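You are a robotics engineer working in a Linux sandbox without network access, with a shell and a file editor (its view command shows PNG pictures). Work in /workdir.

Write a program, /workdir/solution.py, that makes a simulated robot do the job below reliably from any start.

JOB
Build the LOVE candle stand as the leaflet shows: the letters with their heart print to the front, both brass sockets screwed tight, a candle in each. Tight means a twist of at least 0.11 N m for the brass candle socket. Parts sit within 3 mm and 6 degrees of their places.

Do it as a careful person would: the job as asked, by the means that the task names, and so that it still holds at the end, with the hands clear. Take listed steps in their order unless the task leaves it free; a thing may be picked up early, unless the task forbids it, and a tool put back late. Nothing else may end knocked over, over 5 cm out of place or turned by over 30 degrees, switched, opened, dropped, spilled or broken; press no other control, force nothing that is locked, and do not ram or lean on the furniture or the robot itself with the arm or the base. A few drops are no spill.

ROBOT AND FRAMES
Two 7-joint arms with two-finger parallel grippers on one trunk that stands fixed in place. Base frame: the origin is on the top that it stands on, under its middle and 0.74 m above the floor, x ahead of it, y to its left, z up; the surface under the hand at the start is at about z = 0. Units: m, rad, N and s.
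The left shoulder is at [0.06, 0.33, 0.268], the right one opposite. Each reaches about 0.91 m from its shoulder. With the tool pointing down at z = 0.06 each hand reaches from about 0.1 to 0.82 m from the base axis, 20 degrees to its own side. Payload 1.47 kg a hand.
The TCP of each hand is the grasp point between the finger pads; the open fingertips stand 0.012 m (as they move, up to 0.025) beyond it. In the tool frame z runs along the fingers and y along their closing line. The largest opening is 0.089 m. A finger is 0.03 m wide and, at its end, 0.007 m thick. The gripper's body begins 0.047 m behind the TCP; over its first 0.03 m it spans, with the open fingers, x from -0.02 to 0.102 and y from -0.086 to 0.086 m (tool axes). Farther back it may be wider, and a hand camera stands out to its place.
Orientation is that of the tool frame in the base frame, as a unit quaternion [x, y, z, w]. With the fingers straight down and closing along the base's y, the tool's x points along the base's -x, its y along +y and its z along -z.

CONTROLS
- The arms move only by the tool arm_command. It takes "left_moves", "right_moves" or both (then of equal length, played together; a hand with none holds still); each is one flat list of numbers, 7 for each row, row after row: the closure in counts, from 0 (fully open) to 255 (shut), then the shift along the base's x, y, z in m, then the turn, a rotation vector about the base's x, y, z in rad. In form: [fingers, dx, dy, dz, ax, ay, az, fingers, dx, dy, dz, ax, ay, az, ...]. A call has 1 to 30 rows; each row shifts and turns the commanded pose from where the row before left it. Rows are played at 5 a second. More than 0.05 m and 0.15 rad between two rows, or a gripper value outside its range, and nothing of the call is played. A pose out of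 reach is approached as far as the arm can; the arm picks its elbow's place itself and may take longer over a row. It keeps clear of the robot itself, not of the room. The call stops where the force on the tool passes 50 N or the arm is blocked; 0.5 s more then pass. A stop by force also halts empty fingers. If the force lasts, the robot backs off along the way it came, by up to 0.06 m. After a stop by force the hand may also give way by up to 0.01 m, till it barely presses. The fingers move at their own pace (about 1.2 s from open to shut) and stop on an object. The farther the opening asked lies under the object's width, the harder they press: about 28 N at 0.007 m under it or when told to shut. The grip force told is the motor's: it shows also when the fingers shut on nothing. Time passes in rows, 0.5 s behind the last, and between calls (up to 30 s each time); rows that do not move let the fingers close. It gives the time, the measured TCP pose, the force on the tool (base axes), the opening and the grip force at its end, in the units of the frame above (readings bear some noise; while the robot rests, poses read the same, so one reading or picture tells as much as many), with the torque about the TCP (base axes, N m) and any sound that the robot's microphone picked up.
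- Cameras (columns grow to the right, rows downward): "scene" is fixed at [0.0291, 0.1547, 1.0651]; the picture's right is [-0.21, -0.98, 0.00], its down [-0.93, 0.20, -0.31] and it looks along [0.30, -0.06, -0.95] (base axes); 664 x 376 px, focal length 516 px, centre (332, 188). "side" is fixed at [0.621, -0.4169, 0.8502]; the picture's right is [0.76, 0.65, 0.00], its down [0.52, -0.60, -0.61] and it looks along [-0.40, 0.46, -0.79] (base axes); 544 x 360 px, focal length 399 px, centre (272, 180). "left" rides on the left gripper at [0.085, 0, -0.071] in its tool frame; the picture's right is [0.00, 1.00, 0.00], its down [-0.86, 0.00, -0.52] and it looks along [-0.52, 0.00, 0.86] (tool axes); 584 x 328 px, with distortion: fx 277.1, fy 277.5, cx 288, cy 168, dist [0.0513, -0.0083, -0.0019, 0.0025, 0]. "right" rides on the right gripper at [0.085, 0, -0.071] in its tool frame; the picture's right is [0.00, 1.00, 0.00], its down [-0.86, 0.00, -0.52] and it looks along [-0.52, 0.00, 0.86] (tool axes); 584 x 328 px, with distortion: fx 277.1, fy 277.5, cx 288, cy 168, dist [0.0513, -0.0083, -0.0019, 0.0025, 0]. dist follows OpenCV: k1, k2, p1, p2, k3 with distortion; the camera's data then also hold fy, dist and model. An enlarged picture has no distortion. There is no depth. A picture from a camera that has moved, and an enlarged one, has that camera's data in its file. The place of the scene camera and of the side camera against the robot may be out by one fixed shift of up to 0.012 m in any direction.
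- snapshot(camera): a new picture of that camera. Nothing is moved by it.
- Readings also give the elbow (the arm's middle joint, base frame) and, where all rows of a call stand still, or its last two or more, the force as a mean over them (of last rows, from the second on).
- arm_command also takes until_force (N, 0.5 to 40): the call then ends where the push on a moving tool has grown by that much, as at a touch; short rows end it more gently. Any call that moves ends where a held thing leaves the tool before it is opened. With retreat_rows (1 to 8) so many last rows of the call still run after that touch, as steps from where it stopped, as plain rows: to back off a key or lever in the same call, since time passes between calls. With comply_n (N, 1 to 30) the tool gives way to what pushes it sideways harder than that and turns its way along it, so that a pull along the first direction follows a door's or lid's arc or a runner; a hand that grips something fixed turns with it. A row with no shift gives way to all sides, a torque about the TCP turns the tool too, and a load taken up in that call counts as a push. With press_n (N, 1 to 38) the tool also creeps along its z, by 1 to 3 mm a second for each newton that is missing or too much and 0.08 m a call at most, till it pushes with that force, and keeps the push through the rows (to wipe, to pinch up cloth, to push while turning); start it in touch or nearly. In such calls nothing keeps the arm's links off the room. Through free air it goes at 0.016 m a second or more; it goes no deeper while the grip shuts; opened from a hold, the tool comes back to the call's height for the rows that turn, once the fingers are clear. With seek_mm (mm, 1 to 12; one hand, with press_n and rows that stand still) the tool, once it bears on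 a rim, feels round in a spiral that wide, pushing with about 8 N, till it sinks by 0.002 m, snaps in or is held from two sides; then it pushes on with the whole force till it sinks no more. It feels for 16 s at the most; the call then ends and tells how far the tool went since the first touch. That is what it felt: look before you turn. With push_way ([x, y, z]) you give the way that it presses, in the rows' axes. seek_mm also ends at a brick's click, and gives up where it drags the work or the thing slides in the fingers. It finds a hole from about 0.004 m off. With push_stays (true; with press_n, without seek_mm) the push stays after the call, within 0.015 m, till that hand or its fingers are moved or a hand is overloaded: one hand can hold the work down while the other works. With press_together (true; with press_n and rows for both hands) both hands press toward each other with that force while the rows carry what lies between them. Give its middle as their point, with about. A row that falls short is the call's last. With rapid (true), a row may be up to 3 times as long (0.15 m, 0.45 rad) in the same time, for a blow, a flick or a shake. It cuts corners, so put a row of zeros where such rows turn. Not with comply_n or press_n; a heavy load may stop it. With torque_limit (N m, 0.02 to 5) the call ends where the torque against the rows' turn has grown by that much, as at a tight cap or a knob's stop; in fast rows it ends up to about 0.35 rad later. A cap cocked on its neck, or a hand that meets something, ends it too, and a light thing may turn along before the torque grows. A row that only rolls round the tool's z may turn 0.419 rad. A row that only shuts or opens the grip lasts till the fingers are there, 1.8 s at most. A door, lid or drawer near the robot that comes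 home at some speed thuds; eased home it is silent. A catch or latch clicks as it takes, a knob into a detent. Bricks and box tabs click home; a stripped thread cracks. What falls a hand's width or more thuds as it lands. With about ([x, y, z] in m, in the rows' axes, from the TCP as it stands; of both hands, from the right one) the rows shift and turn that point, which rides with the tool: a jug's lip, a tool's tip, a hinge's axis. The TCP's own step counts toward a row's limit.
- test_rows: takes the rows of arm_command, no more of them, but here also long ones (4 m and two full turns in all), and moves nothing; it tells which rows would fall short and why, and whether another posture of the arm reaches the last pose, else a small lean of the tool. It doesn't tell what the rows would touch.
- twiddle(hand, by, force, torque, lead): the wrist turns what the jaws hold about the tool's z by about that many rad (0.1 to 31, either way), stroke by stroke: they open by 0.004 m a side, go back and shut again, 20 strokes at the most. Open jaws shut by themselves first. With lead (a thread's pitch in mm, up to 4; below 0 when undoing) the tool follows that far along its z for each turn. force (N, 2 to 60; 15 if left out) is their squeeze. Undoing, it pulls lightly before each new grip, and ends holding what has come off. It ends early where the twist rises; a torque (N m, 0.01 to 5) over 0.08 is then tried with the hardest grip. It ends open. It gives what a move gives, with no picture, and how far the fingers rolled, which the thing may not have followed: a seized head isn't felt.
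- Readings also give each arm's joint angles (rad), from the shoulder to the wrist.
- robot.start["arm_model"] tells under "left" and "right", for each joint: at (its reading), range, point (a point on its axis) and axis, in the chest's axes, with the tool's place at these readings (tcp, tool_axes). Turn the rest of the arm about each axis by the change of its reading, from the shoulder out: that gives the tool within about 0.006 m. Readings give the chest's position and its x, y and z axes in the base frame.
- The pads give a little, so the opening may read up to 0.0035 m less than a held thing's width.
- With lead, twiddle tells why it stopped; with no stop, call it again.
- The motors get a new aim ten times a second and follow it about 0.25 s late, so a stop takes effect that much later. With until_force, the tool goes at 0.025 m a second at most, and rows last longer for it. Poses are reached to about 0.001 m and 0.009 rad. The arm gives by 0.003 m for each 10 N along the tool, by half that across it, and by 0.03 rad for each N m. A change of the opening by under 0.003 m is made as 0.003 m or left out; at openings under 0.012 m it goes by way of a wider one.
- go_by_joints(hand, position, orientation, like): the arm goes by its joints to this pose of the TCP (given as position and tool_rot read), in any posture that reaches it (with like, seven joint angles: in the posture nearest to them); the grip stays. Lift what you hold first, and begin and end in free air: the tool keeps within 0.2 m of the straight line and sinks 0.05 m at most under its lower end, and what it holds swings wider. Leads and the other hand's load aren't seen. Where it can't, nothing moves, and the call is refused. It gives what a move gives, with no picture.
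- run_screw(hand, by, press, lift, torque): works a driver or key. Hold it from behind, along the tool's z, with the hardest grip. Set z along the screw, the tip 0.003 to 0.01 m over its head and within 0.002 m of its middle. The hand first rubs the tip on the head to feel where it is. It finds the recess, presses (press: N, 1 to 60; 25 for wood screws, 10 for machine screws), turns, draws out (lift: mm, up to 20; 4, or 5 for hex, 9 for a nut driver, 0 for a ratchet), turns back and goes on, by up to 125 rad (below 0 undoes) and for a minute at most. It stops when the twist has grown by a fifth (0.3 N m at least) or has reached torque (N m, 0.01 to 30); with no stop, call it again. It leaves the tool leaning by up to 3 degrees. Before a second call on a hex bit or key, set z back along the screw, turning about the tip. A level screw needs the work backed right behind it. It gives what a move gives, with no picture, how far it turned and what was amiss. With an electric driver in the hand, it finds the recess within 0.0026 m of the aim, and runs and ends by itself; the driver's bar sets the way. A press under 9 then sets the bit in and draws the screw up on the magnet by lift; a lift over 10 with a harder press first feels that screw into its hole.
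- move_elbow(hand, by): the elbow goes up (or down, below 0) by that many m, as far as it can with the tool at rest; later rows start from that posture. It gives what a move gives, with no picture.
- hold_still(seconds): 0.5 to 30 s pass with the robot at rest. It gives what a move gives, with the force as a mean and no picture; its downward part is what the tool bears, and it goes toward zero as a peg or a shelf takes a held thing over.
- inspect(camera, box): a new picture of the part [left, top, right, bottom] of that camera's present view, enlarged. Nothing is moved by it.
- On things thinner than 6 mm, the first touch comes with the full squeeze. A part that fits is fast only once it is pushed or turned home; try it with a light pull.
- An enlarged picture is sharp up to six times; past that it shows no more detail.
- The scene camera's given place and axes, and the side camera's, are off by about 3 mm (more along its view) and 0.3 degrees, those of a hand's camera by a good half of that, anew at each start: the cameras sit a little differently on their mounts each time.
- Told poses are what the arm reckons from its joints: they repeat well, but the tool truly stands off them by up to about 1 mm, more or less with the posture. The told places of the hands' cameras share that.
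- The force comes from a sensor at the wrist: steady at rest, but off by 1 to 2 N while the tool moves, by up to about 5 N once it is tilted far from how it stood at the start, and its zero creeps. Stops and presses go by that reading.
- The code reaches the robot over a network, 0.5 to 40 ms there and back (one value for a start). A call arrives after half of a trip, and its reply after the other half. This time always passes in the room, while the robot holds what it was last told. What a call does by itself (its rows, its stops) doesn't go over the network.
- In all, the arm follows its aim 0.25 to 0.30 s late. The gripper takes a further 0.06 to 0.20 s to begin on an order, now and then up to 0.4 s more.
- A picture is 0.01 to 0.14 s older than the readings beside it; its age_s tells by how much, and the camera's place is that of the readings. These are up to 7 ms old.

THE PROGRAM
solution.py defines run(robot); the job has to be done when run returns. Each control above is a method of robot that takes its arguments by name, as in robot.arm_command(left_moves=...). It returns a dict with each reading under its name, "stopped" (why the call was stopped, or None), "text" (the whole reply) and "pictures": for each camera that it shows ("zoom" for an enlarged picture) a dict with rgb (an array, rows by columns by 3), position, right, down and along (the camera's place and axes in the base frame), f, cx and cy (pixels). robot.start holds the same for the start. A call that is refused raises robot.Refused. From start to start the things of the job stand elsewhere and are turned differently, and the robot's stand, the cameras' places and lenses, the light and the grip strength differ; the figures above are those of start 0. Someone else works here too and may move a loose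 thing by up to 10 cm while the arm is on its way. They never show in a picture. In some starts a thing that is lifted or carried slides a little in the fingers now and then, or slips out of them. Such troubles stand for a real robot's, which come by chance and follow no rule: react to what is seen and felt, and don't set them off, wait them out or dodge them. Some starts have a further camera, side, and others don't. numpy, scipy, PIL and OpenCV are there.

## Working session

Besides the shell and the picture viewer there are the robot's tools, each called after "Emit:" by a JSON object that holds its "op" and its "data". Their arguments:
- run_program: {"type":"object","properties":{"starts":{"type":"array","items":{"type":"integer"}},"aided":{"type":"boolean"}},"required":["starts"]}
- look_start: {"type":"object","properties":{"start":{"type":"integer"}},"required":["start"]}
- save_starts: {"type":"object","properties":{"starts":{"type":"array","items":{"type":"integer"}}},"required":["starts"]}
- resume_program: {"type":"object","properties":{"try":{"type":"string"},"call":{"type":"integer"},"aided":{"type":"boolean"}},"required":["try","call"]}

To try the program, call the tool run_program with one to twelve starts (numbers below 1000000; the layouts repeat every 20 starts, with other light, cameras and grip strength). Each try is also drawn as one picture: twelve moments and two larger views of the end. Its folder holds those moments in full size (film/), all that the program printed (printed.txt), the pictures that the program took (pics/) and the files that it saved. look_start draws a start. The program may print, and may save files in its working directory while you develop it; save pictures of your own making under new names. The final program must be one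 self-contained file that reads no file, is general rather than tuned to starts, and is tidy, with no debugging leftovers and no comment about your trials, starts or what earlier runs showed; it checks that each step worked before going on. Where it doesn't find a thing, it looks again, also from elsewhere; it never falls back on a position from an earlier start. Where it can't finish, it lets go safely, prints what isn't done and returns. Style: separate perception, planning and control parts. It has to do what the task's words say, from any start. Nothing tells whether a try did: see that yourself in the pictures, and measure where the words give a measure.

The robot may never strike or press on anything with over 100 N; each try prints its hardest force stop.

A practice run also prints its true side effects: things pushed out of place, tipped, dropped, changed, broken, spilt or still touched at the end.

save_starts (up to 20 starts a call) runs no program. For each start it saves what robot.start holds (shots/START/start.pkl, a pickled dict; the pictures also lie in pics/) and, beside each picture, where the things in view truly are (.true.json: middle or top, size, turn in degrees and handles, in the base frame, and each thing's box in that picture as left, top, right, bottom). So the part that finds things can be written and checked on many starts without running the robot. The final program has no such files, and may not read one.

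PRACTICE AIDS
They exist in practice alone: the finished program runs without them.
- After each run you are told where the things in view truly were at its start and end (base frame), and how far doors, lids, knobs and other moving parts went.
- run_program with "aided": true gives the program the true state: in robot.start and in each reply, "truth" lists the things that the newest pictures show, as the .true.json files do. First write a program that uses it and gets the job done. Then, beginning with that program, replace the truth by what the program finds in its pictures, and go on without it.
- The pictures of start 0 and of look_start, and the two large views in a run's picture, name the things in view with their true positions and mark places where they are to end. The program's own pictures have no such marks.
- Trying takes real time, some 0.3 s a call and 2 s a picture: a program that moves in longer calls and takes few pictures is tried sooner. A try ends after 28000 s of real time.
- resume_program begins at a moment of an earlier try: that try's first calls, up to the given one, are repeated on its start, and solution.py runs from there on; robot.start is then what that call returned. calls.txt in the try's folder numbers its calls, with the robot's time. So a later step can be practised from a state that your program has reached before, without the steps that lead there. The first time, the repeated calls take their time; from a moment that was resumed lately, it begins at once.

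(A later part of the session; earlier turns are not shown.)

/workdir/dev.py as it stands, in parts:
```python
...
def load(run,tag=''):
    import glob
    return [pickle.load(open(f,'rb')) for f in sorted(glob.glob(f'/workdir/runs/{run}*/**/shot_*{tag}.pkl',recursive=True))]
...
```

View /workdir/tmp/a.png

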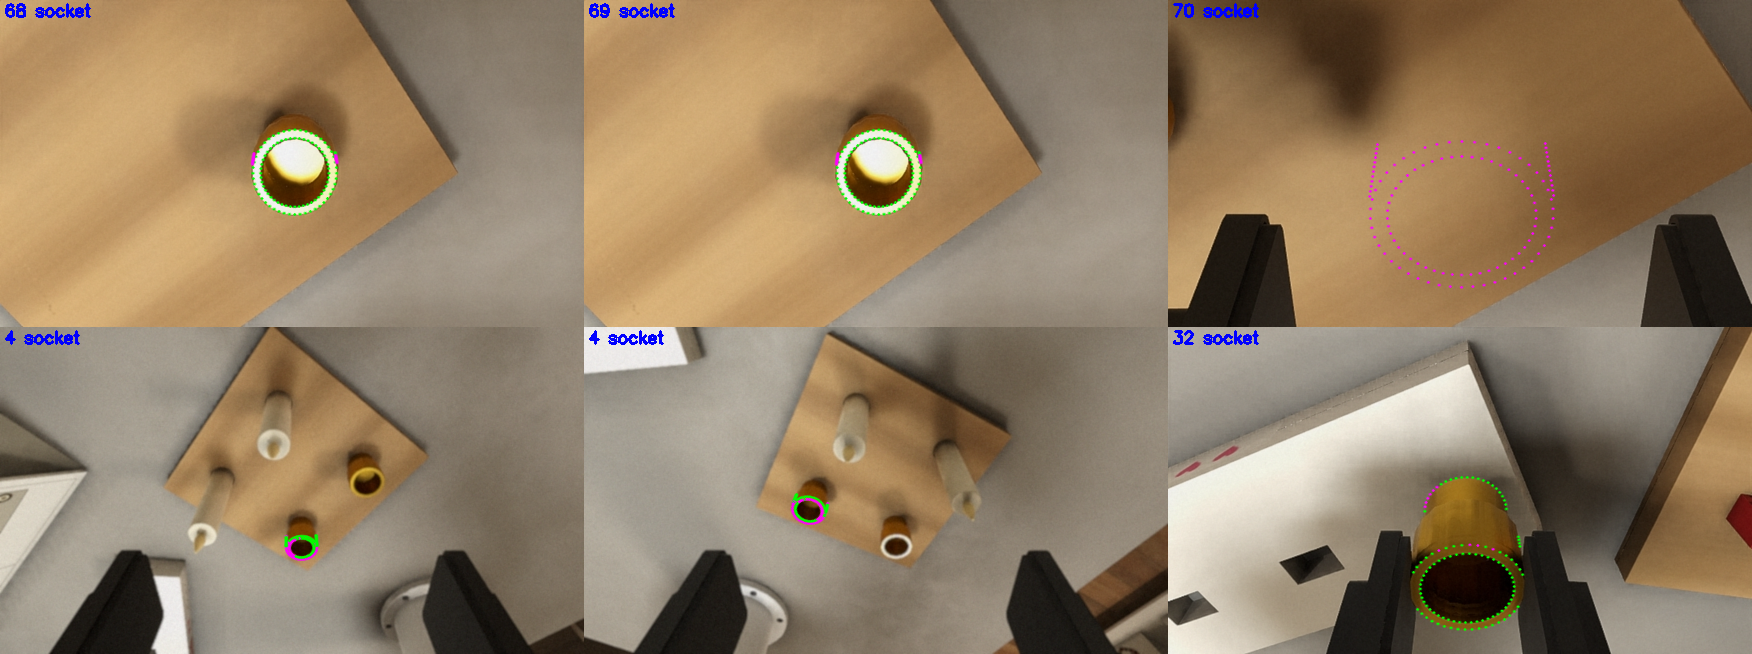

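```bash
cd /workdir && grep -v "head pan\|stops so far" runs/015_start113/log.txt | sed -n '/== fill t602/,$p' | grep -v "fit#\|search" | cut -c1-200 | head -14; grep -v "head pan\|stops so far" runs/015_start113/log.txt | grep -B6 -A3 "SETBACK in survey" | cut -c1-200; ls runs/015_start113/film; grep -l "head pan" runs/*/log.txt; python - <<'EOF'
import pickle
for s in range(20):
    d=pickle.load(open(f'/workdir/shots/{s}/start.pkl','rb')); print(s,[k for k in d if 'head' in k],d['pictures']['scene']['position'],list(d['pictures']), d['arm_model']['left']['point'][0])
EOF
```

```text
== fill t602 letter V
 adopt t608 l tool(346.2 -113.4 219.9 h103) w32.3 ey0.09 j4 1.74  
    | the left forearm leant on something, up to 220 N
    | hardest press of base, trunk or arm so far: 201 N
    | stopped in row 4 (left hand): the arm was blocked (forearm on something outside); the commanded pose is now the measured one
 feel_down t619 l tool(243.9 269.5 121.4 h92) w32.3 ey0.41 j4 3.08  True
!! SETBACK in take the fingers met something beside the E
Setback: the fingers met something beside the E
    | hardest press of base, trunk or arm so far: 201 N
!! elbow excess 0.04 room 0.38 t620 real [-0.15  0.42  0.46] tool [0.24 0.27 0.25]
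    | hardest press of base, trunk or arm so far: 201 N
== free_hands t621 
    | hardest press of base, trunk or arm so far: 201 N
    | hardest press of base, trunk or arm so far: 201 N
   cal s1.00 (332.4 -88.4 27.0 y-76.4 t0.0) [-2.3  1.7  2.3] [ 0.0015 -0.0016  0.0006]
   cal s0.54 (332.4 -88.4 27.0 y103.6 t0.0) [-2.4  1.7  2.3] [ 0.0017 -0.0013  0.0009]
 adopt t65 l tool(334.8 -89.3 300.3 h-145) w88.8 ey0.27 j4 1.75  
    | the left forearm leant on something, up to 24 N
    | stopped in row 15 (left hand): the arm was blocked (forearm on something outside); the commanded pose is now the measured one
!! elbow excess 0.07 room 0.38 t68 real [0.03 0.44 0.55] tool [0.4  0.21 0.3 ]
!! SETBACK in survey the left hand did not get there: stopped in row 15 (left hand): the arm was blocked (forearm on something outside); the commanded pose is now the measured one
Setback: the left hand did not get there: stopped in row 15 (left hand): the arm was blocked (forearm on something outside); the commanded pose is now the measured one
    | the left forearm leant on something, up to 12 N
    | the left forearm leant on something, up to 6 N
00_0s.png
01_34s.png
02_68s.png
03_93s.png
04_122s.png
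05_182s.png
06_228s.png
07_318s.png
08_395s.png
09_492s.png
10_649s.png
11_717s.png
runs/015_start113/log.txt
0 [] [0.0291 0.1547 1.0651] ['scene', 'right', 'left', 'side'] [0.06, 0.33, 0.0]
1 [] [-0.1289  0.0183  0.9857] ['scene', 'right', 'left', 'side'] [0.06, 0.33, 0.0]
2 [] [-0.065  -0.1399  1.0107] ['scene', 'right', 'left', 'side'] [0.06, 0.33, 0.0]
3 [] [-0.0283  0.0657  1.0121] ['scene', 'right', 'left', 'side'] [0.06, 0.33, 0.0]
4 ['head pan, tilt'] [-0.0909  0.003   0.778 ] ['scene', 'right', 'left', 'side'] [0.06, 0.33, 0.0]
5 [] [-0.0292 -0.0777  0.9953] ['scene', 'right', 'left', 'side'] [0.06, 0.33, 0.0]
6 [] [ 0.0587 -0.1856  1.0166] ['scene', 'right', 'left', 'side'] [0.06, 0.33, 0.0]
7 [] [ 0.0567 -0.0727  1.0124] ['scene', 'right', 'left', 'side'] [0.06, 0.33, 0.0]
8 [] [0.0489 0.025  1.0301] ['scene', 'right', 'left', 'side'] [0.06, 0.33, 0.0]
9 [] [-0.0963 -0.0052  1.0142] ['scene', 'right', 'left', 'side'] [0.06, 0.33, 0.0]
10 [] [-0.0105 -0.1304  1.0198] ['scene', 'right', 'left', 'side'] [0.06, 0.33, 0.0]
11 ['head pan, tilt'] [-0.0883 -0.0132  0.7813] ['scene', 'right', 'left', 'side'] [0.06, 0.33, 0.0]
12 [] [-0.0055  0.1474  1.0146] ['scene', 'right', 'left', 'side'] [0.06, 0.33, 0.0]
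13 [] [ 0.0298 -0.2377  1.0419] ['scene', 'right', 'left', 'side'] [0.06, 0.33, 0.0]
14 [] [ 0.0549 -0.0138  1.0538] ['scene', 'right', 'left', 'side'] [0.06, 0.33, 0.0]
15 [] [-0.0381  0.0077  1.0333] ['scene', 'right', 'left', 'side'] [0.06, 0.33, 0.0]
16 [] [-0.0359 -0.0464  1.0221] ['scene', 'right', 'left', 'side'] [0.06, 0.33, 0.0]
17 [] [ 0.0774 -0.0905  1.0576] ['scene', 'right', 'left', 'side'] [0.06, 0.33, 0.0]
18 [] [-0.0664 -0.1935  1.0061] ['scene', 'right', 'left', 'side'] [0.06, 0.33, 0.0]
19 [] [ 0.0335 -0.1248  1.0435] ['scene', 'right', 'left', 'side'] [0.06, 0.33, 0.0]
```

View /workdir/runs/015_start113/film.png

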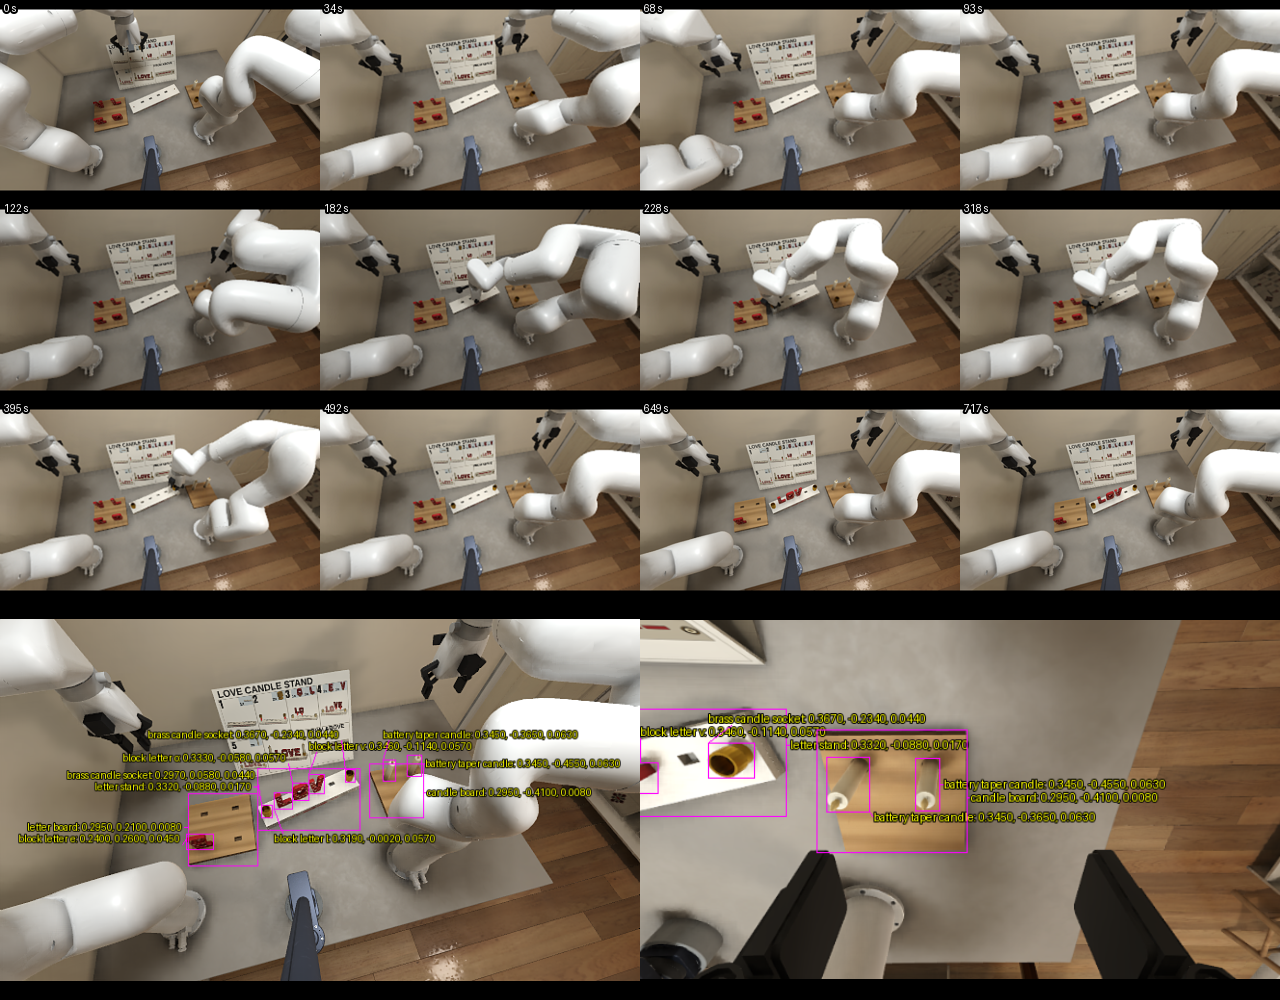

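```bash
cd /workdir && for r in runs/015_start10[3-7] runs/015_start113; do grep "steady_twist" $r/log.txt | awk '{printf "%s%s ", $7,$9}' | tr ' ' '\n' | uniq | sed -n '1~3p' | tr '\n' ' ' | cut -c1-260; echo; done; python - <<'EOF'
import pickle,numpy as np
for s in range(20):
    d=pickle.load(open(f'/workdir/shots/{s}/start.pkl','rb')); print(s,np.round(d['left_position'],2),np.round(d['left_elbow'],2),np.round(d['right_position'],2),np.round(d['right_elbow'],2),np.round(d['left_joint angles'],1))
EOF
grep -h "fit#.* \(L\|O\|V\|E\|candle\) s" runs/015_start103/log.txt | sed -n '1,44p' | awk '{printf "%s:%s ", $2,$3}'
```

```text
h-5)ey-0.20 h174)ey-0.17 h168)ey-0.17 h-2)ey-0.44 h-84)ey-0.38 h-90)ey-0.38 

h-9)ey-0.31 h-8)ey-0.32 h169)ey-0.28 h163)ey-0.28 h176)ey-0.20 h170)ey-0.20 

h-7)ey-0.18 h176)ey-0.15 h170)ey-0.15 h164)ey-0.15 h-37)ey-0.30 

h-20)ey-0.26 h-20)ey-0.25 h151)ey-0.20 h-22)ey-0.31 h-103)ey-0.31 h-109)ey-0.31 h-115)ey-0.31 

h-1)ey-0.18 h-2)ey-0.18 h177)ey-0.16 h170)ey-0.24 h164)ey-0.24 

h-17)ey-0.26 h-16)ey-0.25 h154)ey-0.24 h148)ey-0.24 h142)ey-0.23 h148)ey-0.41 h142)ey-0.40 

0 [0.37 0.35 0.31] [0.02 0.57 0.45] [ 0.38 -0.08  0.33] [ 0.05 -0.35  0.56] [ 1.2 -1.1 -0.8  2.3 -0.7  1.7 -2.5]
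1 [0.43 0.17 0.25] [0.05 0.35 0.56] [ 0.43 -0.16  0.28] [ 0.09 -0.42  0.55] [ 0.7 -0.2 -0.2  2.2 -0.1  1.2 -2.7]
2 [0.38 0.07 0.29] [0.06 0.34 0.56] [ 0.36 -0.29  0.35] [ 0.03 -0.53  0.49] [ 0.8 -0.2 -0.1  2.1 -0.   1.3 -2.4]
3 [0.44 0.23 0.25] [0.08 0.46 0.54] [ 0.46 -0.19  0.26] [ 0.12 -0.45  0.53] [ 1.4 -0.5 -1.   2.2 -0.4  1.2 -2.5]
4 [0.41 0.21 0.33] [0.02 0.38 0.56] [ 0.43 -0.17  0.29] [ 0.09 -0.43  0.55] [ 0.7 -0.4 -0.3  2.1 -0.1  1.4 -2.7]
5 [0.41 0.22 0.32] [0.01 0.38 0.56] [ 0.37 -0.12  0.31] [ 0.03 -0.38  0.56] [ 0.6 -0.4 -0.3  2.1 -0.1  1.4 -2.7]
6 [0.39 0.06 0.32] [0.05 0.33 0.57] [ 0.36 -0.29  0.35] [ 0.03 -0.53  0.48] [ 0.6 -0.2  0.1  2.   0.   1.4 -2.5]
7 [0.33 0.21 0.35] [-0.01  0.45  0.53] [ 0.38 -0.1   0.3 ] [ 0.04 -0.37  0.56] [ 0.9 -0.7 -0.3  2.2 -0.2  1.6 -2.5]
8 [0.35 0.18 0.35] [0.   0.43 0.54] [ 0.45 -0.11  0.28] [ 0.08 -0.32  0.56] [ 0.9 -0.6 -0.3  2.2 -0.2  1.5 -2.5]
9 [0.43 0.17 0.28] [0.05 0.36 0.56] [ 0.36 -0.16  0.32] [ 0.03 -0.43  0.55] [ 0.7 -0.3 -0.2  2.1 -0.1  1.2 -2.7]
10 [0.35 0.17 0.33] [0.01 0.42 0.55] [ 0.37 -0.12  0.3 ] [ 0.04 -0.39  0.56] [ 0.9 -0.5 -0.3  2.2 -0.2  1.4 -2.5]
11 [0.39 0.04 0.28] [0.07 0.32 0.57] [ 0.47 -0.38  0.3 ] [ 0.06 -0.26  0.56] [ 0.7 -0.1  0.   2.1  0.   1.2 -2.4]
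12 [0.56 0.32 0.25] [0.17 0.51 0.47] [ 0.36 -0.15  0.31] [ 0.04 -0.42  0.55] [ 1.9 -0.8 -1.4  1.8 -0.8  1.5 -2.5]
13 [0.46 0.04 0.25] [0.12 0.29 0.56] [ 0.46 -0.38  0.29] [ 0.06 -0.53  0.49] [ 0.4  0.1  0.2  1.9 -0.   1.2 -2.5]
14 [0.53 0.04 0.31] [0.19 0.29 0.53] [ 0.41 -0.49  0.27] [ 0.05 -0.25  0.56] [ 0.1  0.3  0.6  1.5 -0.2  1.4 -2.5]
15 [0.38 0.11 0.3 ] [0.05 0.38 0.56] [ 0.39 -0.25  0.3 ] [ 0.05 -0.51  0.51] [ 1.  -0.3 -0.4  2.1 -0.1  1.3 -2.4]
16 [0.36 0.16 0.33] [0.03 0.43 0.55] [ 0.42 -0.2   0.31] [ 0.08 -0.46  0.54] [ 1.1 -0.5 -0.4  2.2 -0.2  1.4 -2.4]
17 [0.5  0.03 0.26] [0.16 0.29 0.54] [ 0.35 -0.31  0.34] [-0.01 -0.51  0.49] [ 0.2  0.2  0.5  1.7 -0.1  1.2 -2.5]
18 [0.37 0.12 0.34] [0.05 0.39 0.56] [ 0.42 -0.19  0.31] [ 0.08 -0.45  0.54] [ 1.1 -0.4 -0.4  2.1 -0.1  1.4 -2.4]
19 [0.38 0.09 0.31] [0.05 0.36 0.56] [ 0.39 -0.24  0.33] [ 0.05 -0.49  0.52] [ 0.8 -0.3 -0.2  2.1 -0.1  1.3 -2.5]
L:s0.97 L:s0.99 L:s0.99 L:s0.97 L:s0.96 L:s1.00 L:s0.96 O:s0.94 O:s0.84 O:s0.84 O:s0.86 O:s0.80 O:s0.90 O:s0.90 O:s0.93 V:s0.95 V:s0.86 V:s0.89 V:s0.88 V:s0.93 V:s0.92 V:s0.96 E:s0.99 E:s0.92 E:s0.92 E:s0.83 E:s0.92 E:s0.71 E:s0.99 candle:s0.82 candle:s0.82 candle:s0.82 candle:s0.82 candle:s0.80 candle:s0.80 candle:s0.50 candle:s0.75 candle:s0.73 candle:s0.78 candle:s0.73 candle:s0.93 candle:s0.89 candle:s0.81 candle:s0.81 
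```

```bash
cd /workdir && wc -l src/*.py && cat src/a_geometry.py src/b_shapes.py
```

```text
  110 src/a_geometry.py
  252 src/b_shapes.py
  179 src/c_vision.py
  215 src/d_finder.py
  240 src/e_planning.py
  123 src/g_control.py
  208 src/h_skills.py
  205 src/j_job.py
 1532 total
"""Builds the LOVE candle stand: two brass sockets, four letters, two candles.

The file has five parts: geometry (frames and the parts' shapes), perception,
planning, control, and the job that ties them together. Poses are 4 x 4
matrices in the robot's base frame; units are m, rad and N.
"""
import collections
import dataclasses
import functools
import itertools

import cv2
import numpy as np
from scipy.optimize import least_squares
from scipy.spatial import ConvexHull
from scipy.spatial.transform import Rotation

# =============================================================================
# Geometry: frames
# =============================================================================

MM = 0.001
UP = np.array([0.0, 0.0, 1.0])


def frame(rotation=np.eye(3), position=(0, 0, 0)):
    pose = np.eye(4)
    pose[:3, :3], pose[:3, 3] = rotation, position
    return pose


def shift(x=0.0, y=0.0, z=0.0):
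    return frame(position=(x, y, z))


def turn(x=0.0, y=0.0, z=0.0):
    return frame(Rotation.from_rotvec([x, y, z]).as_matrix())


def nudge(step):
    """The pose made of a shift (first three numbers) and a rotation vector; also for rows of such steps."""
    step = np.asarray(step, float)
    pose = np.zeros(step.shape[:-1] + (4, 4))
    pose[..., :3, :3] = Rotation.from_rotvec(step[..., 3:]).as_matrix()
    pose[..., :3, 3], pose[..., 3, 3] = step[..., :3], 1
    return pose


def placed(x, y, z, yaw=0.0):
    return shift(x, y, z) @ turn(z=yaw)


def inverse(pose):
    return frame(pose[:3, :3].T, -pose[:3, :3].T @ pose[:3, 3])


def carry(pose, points):
    return np.asarray(points) @ pose[:3, :3].T + pose[:3, 3]


def rotvec(pose):
    return Rotation.from_matrix(pose[:3, :3]).as_rotvec()


def yaw_of(pose):
    return np.arctan2(pose[1, 0], pose[0, 0])


def tilt_of(pose):
    return np.arccos(np.clip(pose[2, 2], -1, 1))


def wrap(angle):
    return (angle + np.pi) % (2 * np.pi) - np.pi


def unit(vectors):
    return vectors / (np.linalg.norm(vectors, axis=-1, keepdims=True) + 1e-12)


def raised(pose, height):
    return shift(z=height) @ pose


def at_height(pose, height):
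    return raised(pose, height - pose[2, 3])


def midway(a, b, share):
    """The pose at that share of the way from a to b."""
    way = inverse(a) @ b
    return a @ nudge(share * np.r_[way[:3, 3], rotvec(way)])


def gap(a, b):
    """The level distance between two poses."""
    return np.linalg.norm(a[:2, 3] - b[:2, 3])


def pointing_down(yaw):
    """The tool's turn with the fingers down; at yaw 0 its camera is on the robot's side."""
    return turn(z=yaw) @ turn(y=np.pi)


def heading_of(tool):
    """The yaw of a tool, also of a leaning one, as pointing_down takes it."""
    x, y, z, w = Rotation.from_matrix((tool @ turn(y=np.pi))[:3, :3]).as_quat()
    return wrap(2 * np.arctan2(z, w))


# =============================================================================
# Geometry: the shapes of the parts
# =============================================================================

STAND_TOP, BOARD_TOP = 27 * MM, 15 * MM
STUD_X, STUD_HEIGHT, THREAD_LENGTH, THREAD_PITCH = 150 * MM, 7 * MM, 4.2 * MM, 1 * MM
SLOT_X, SLOT_Y = {"L": -87 * MM, "O": -29 * MM, "V": 29 * MM, "E": 87 * MM}, 8 * MM
LETTER_HEIGHT, LETTER_THICKNESS, TENON = 72 * MM, 12 * MM, 11 * MM
SOCKET_HEIGHT, SOCKET_RADIUS, SOCKET_FLOOR = 34 * MM, 14.9 * MM, 12 * MM
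CANDLE_BODY, CANDLE_HEIGHT, CANDLE_RADIUS = 98.2 * MM, 119 * MM, 10.5 * MM
CANDLE_HOLE_FLOOR = 3 * MM
FULL_OPENING = 88.7 * MM
UPRIGHT_SECTIONS = [turn(x=np.pi / 2), turn(y=np.pi / 2)]


class Solid:
    """A convex piece of a shape."""

    def __init__(self, corners):
        self.corners = np.asarray(corners, float)
        self.hull = ConvexHull(self.corners)
        self.planes = np.unique(self.hull.equations.round(6), axis=0)

    def hides(self, eye, points, margin):
        """Which of the points' lines of sight cross the piece, grown by the margin."""
        at_eye = self.planes[:, :3] @ eye + self.planes[:, 3] - margin
        rate = (points - eye) @ self.planes[:, :3].T
        crossing = -at_eye / np.where(np.abs(rate) < 1e-12, 1e-12, rate)
        enters = np.where(rate < 0, crossing, 0.0).max(axis=1)
        leaves = np.where(rate > 0, crossing, 1.0).min(axis=1)
        return enters < np.minimum(leaves, 1.0)

    def distance(self, points):
        return (points @ self.planes[:, :3].T + self.planes[:, 3]).max(axis=1)

    def skin(self, spacing):
        """Points spread over its surface."""
        points = []
        for a, b, c in self.corners[self.hull.simplices]:
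            n = int(max(np.linalg.norm(b - a), np.linalg.norm(c - a), np.linalg.norm(c - b)) / spacing) + 1
            i, j = np.triu_indices(n + 1)
            points.append(a + np.outer(i, b - a) / n + np.outer(n - j, c - a) / n)
        points = np.vstack(points)
        return points[np.unique(np.round(points / spacing * 1.5), axis=0, return_index=True)[1]]


class Shape:
    """A thing as the cameras see it.

    edges: sharp edges, as (points, tangents). walls: round walls about z, as (r0, z0, r1, z1).
    bends: faint edges, which show only in outline, as (points, tangents, normal, normal).
    sections: frames whose xy planes cut the shape where its colour is best read.
    """

    def __init__(self, name, colour, solids, edges=(), walls=(), bends=(), sections=(), grain=7 * MM):
        self.name, self.colour, self.sections, self.grain = name, colour, sections, grain
        self.edges, self.walls, self.bends = list(edges), walls, bends
        self.solids = [Solid(s) for s in solids]
        self.corners = np.vstack([s.corners for s in self.solids])
        self.middle = (self.corners.min(axis=0) + self.corners.max(axis=0)) / 2
        self.radius = np.linalg.norm(self.corners - self.middle, axis=1).max()

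    def skin(self):
        return np.vstack([s.skin(self.grain) for s in self.solids])

    def probes(self):
        """Points of its sections at which its colour should show, and points around at which it should not."""
        flat = np.random.default_rng(0).uniform(-2, 2, (9000, 3)) * (self.radius, self.radius, 0)
        points = np.stack([carry(section, flat) for section in self.sections], axis=1).reshape(-1, 3)
        outside = np.min([s.distance(points) for s in self.solids], axis=0) / self.radius
        return points[outside < 0][:48], points[(outside > 0.05) & (outside < 0.15)][:48]

    def hides(self, eye, points, margin):
        return np.any([s.hides(eye, points, margin) for s in self.solids], axis=0)

    def contour(self, eye):
        """Points and tangents of the edges that show from eye, all in the shape's own frame."""
        pieces = self.edges + [(p, t) for p, t, m, n in self.bends if (m @ (eye - p[0])) * (n @ (eye - p[0])) < 0]
        bearing, reach = np.arctan2(eye[1], eye[0]), np.hypot(eye[0], eye[1])
        for r0, z0, r1, z1 in self.walls:
            radius_at_eye = r0 + (r1 - r0) * (eye[2] - z0) / (z1 - z0)
            if abs(radius_at_eye) < 0.95 * reach:
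                for a in bearing + np.array([-1, 1]) * np.arccos(radius_at_eye / reach):
                    c, s = np.cos(a), np.sin(a)
                    pieces.append(line((r0 * c, r0 * s, z0), (r1 * c, r1 * s, z1)))
        points, tangents = (np.vstack(p) for p in zip(*pieces))
        shown = ~self.hides(eye, points, -0.1 * MM)
        return points[shown], tangents[shown]


def line(a, b, spacing=1.5 * MM):
    a, b = np.asarray(a, float), np.asarray(b, float)
    count = max(1, int(np.linalg.norm(b - a) / spacing))
    steps = (np.arange(count) + 1) / (count + 1)
    return a + steps[:, None] * (b - a), np.tile(unit(b - a), (count, 1))


def loop(corners, spacing=1.5 * MM):
    return [line(a, b, spacing) for a, b in zip(corners, np.roll(corners, -1, axis=0))]


def circle(radius, z, count=48):
    a = np.arange(count) * 2 * np.pi / count
    return np.c_[radius * np.cos(a), radius * np.sin(a), np.full(count, z)], np.c_[-np.sin(a), np.cos(a), 0 * a]


def rectangle(x, y, length, width):
    return np.array([(x + i * length / 2, y + j * width / 2, 0) for i, j in ((-1, -1), (1, -1), (1, 1), (-1, 1))])


def block(xs, ys, zs):
    return np.array(list(itertools.product(xs, ys, zs)))


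def drum(*rings):
    return np.vstack([circle(radius, z, 24)[0] for radius, z in rings])


def make_stand():
    """Origin: the middle of its top. x runs the way the word reads; the slots lie toward the back, +y."""
    a, b, c, d = rectangle(0, 0, 0.34, 0.08)
    edges = [line(a, b, 5 * MM), line(b, c), line(c, d, 5 * MM), line(d, a)]
    for x in SLOT_X.values():
        edges += loop(rectangle(x, SLOT_Y, 20.55 * MM, 12.55 * MM))
    return Shape("stand", "white", [block((-0.17, 0.17), (-0.04, 0.04), (-STAND_TOP, 0))], edges,
                 sections=[shift(z=-1 * MM)])


def make_board(name, side):
    """Origin: the middle of its top."""
    half = (-side / 2, side / 2)
    return Shape(name, "wood", [block(half, half, (-BOARD_TOP, 0))], loop(rectangle(0, 0, side, side), 6 * MM),
                 sections=[shift(z=-1 * MM)])


def make_leaflet():
    """Origin: the middle of the sheet's lower edge. It leans back toward +y."""
    sheet = np.array([(-0.21, 0, 0), (0.21, 0, 0), (0.21, 0.155, 0.265), (-0.21, 0.155, 0.265)])
    prop = [(-0.21, 0.193, 0), (0.21, 0.193, 0)]
    return Shape("leaflet", "paper", [np.vstack([sheet, prop])], loop(sheet, 10 * MM),
                 sections=[shift(y=1 * MM) @ turn(x=np.arctan2(0.265, 0.155))], grain=15 * MM)


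def make_letter(name, outline, pieces, hole=()):
    """Origin: the middle of the tenon's root. x runs as read, the print faces -y. Sizes in mm."""
    def face(corners, side):
        return np.array([(x * MM, side * LETTER_THICKNESS / 2, z * MM) for x, z in corners])

    tenon = [(-10, 0), (-10, -TENON / MM), (10, -TENON / MM), (10, 0)]
    outline = list(outline) + tenon
    edges = [e for side in (-1, 1) for ring in (outline, hole) if len(ring) for e in loop(face(ring, side))]
    front, back, bends = face(outline, -1), face(outline, 1), []
    normals = unit(np.cross((0, 1, 0), np.roll(front, -1, axis=0) - front))
    for a, b, m, n in zip(front, back, normals, np.roll(normals, 1, axis=0)):
        if m @ n < 0.7:
            edges.append(line(a, b))
        else:
            bends.append((*line(a, b), m, n))
    solids = [np.vstack([face(p, -1), face(p, 1)]) for p in list(pieces) + [tenon]]
    return Shape(name, "red", solids, edges, bends=bends, sections=UPRIGHT_SECTIONS[:1])


def make_letters():
    """Each outline runs from the tenon's right round to its left."""
    def bar(x0, x1, z0, z1):
        return [(x0, z0), (x1, z0), (x1, z1), (x0, z1)]

    ring = [(x + 16 * np.cos(a), z + 16 * np.sin(a))
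            for k, (x, z) in enumerate([(10, 16), (10, 56), (-10, 56), (-10, 16)])
            for a in (k - 1 + np.linspace(0, 1, 7)) * np.pi / 2]
    half_heart = [(7, 30), (13, 36.5), (15.8, 42), (15.8, 47), (13, 51), (8, 52.5), (3, 51)]
    heart = [(0, 22.5)] + half_heart + [(0, 47)] + [(-x, z) for x, z in half_heart[::-1]]
    return {
        "L": make_letter("L", [(24, 0), (24, 18), (-5, 18), (-5, 72), (-24, 72), (-24, 0)],
                         [bar(-24, 24, 0, 18), bar(-24, -5, 0, 72)]),
        "O": make_letter("O", ring[1:-1], [ring], heart),
        "V": make_letter("V", [(12, 0), (26, 72), (8, 72), (0, 23), (-8, 72), (-26, 72), (-12, 0)],
                         [[(s * 12, 0), (s * 26, 72), (s * 8, 72), (-s * 3.75, 0)] for s in (-1, 1)]),
        "E": make_letter("E", [(24, 0), (24, 16), (-6, 16), (-6, 28), (16, 28), (16, 44), (-6, 44), (-6, 56),
                               (24, 56), (24, 72), (-24, 72), (-24, 0)],
                         [bar(-24, -6, 0, 72), bar(-24, 24, 0, 16), bar(-24, 16, 28, 44), bar(-24, 24, 56, 72)]),
    }


def make_socket():
    """Origin: the middle of its foot."""
    solids = [drum((SOCKET_RADIUS, 14 * MM), (SOCKET_RADIUS, 33 * MM), (14.5 * MM, SOCKET_HEIGHT)),
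              drum((12.8 * MM, 0), (11 * MM, 14 * MM))]
    edges = [circle(14.5 * MM, SOCKET_HEIGHT), circle(11.8 * MM, SOCKET_HEIGHT), circle(12.8 * MM, 0)]
    walls = [(SOCKET_RADIUS, 15 * MM, SOCKET_RADIUS, 33 * MM)]
    return Shape("socket", "brass", solids, edges, walls, sections=UPRIGHT_SECTIONS)


def make_candle():
    """Origin: the middle of its foot."""
    flame = [(2 * MM, CANDLE_BODY), (4 * MM, 106.5 * MM), (0.6 * MM, CANDLE_HEIGHT)]
    solids = [drum((CANDLE_RADIUS, 0), (CANDLE_RADIUS, CANDLE_BODY)), drum(*flame)]
    edges = [circle(CANDLE_RADIUS, CANDLE_BODY), circle(CANDLE_RADIUS, 0)]
    walls = [(CANDLE_RADIUS, 0, CANDLE_RADIUS, CANDLE_BODY), flame[0] + flame[1], flame[1] + flame[2]]
    return Shape("candle", "ivory", solids, edges, walls, sections=UPRIGHT_SECTIONS)


def finger_reach(opening):
    """How far the fingertips stand beyond the TCP; they swing forward as they close."""
    return np.sqrt(0.055 ** 2 - (opening / 2 - 0.0089) ** 2) - 0.030


@functools.lru_cache(maxsize=None)
def make_hand(opening_mm, with_body=True):
    """The fingers with their links, and the gripper's body, wrist and camera, in the tool frame."""
    half, tip = opening_mm * MM / 2, finger_reach(opening_mm * MM)

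    def finger(side, *sections):
        return np.vstack([block((-x, x), (side * half, side * (half + y)), (tip - z,)) for x, y, z in sections])

    solids = [finger(s, (0.015, 0.008, 0), (0.015, 0.014, 0.010), (0.016, 0.016, 0.040)) for s in (-1, 1)]
    solids += [finger(s, (0.016, 0.016, 0.036), (0.018, 0.028, 0.046), (0.02, 0.044, 0.085)) for s in (-1, 1)]
    if with_body:
        solids += [block((-0.02, 0.02), (-half - 0.042, half + 0.042), (-0.077, -0.047)),
                   block((-0.04, 0.04), (-0.065, 0.065), (-0.18, -0.077)),
                   block((0.06, 0.125), (-0.025, 0.025), (-0.14, -0.058)),
                   drum((0.06, -0.18), (0.06, -0.30))]
    return Shape("hand", "black", solids)


COLUMN = Shape("column", "grey", [drum((0.055, 0), (0.055, 0.32))], grain=15 * MM)
STAND, LEAFLET, SOCKET, CANDLE, LETTERS = make_stand(), make_leaflet(), make_socket(), make_candle(), make_letters()
LETTER_BOARD, CANDLE_BOARD = make_board("letter board", 0.20), make_board("candle board", 0.18)
BOARDS = (LETTER_BOARD, CANDLE_BOARD)


@dataclasses.dataclass(eq=False)
class Seat:
    """Where a part goes, in the stand's frame. Entry is the height at which it starts to go in."""

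    name: str
    shape: Shape
    pose: np.ndarray
    entry: float


SEATS = (
    [Seat(f"socket by the {end}", SOCKET, shift(x), STUD_HEIGHT) for end, x in (("L", -STUD_X), ("E", STUD_X))]
    + [Seat(f"letter {name}", LETTERS[name], shift(SLOT_X[name], SLOT_Y), TENON) for name in "LOVE"]
    + [Seat(f"candle by the {end}", CANDLE, shift(x, 0, SOCKET_FLOOR), SOCKET_HEIGHT - SOCKET_FLOOR)
       for end, x in (("L", -STUD_X), ("E", STUD_X))]
)
"""The seats in the leaflet's order."""
```

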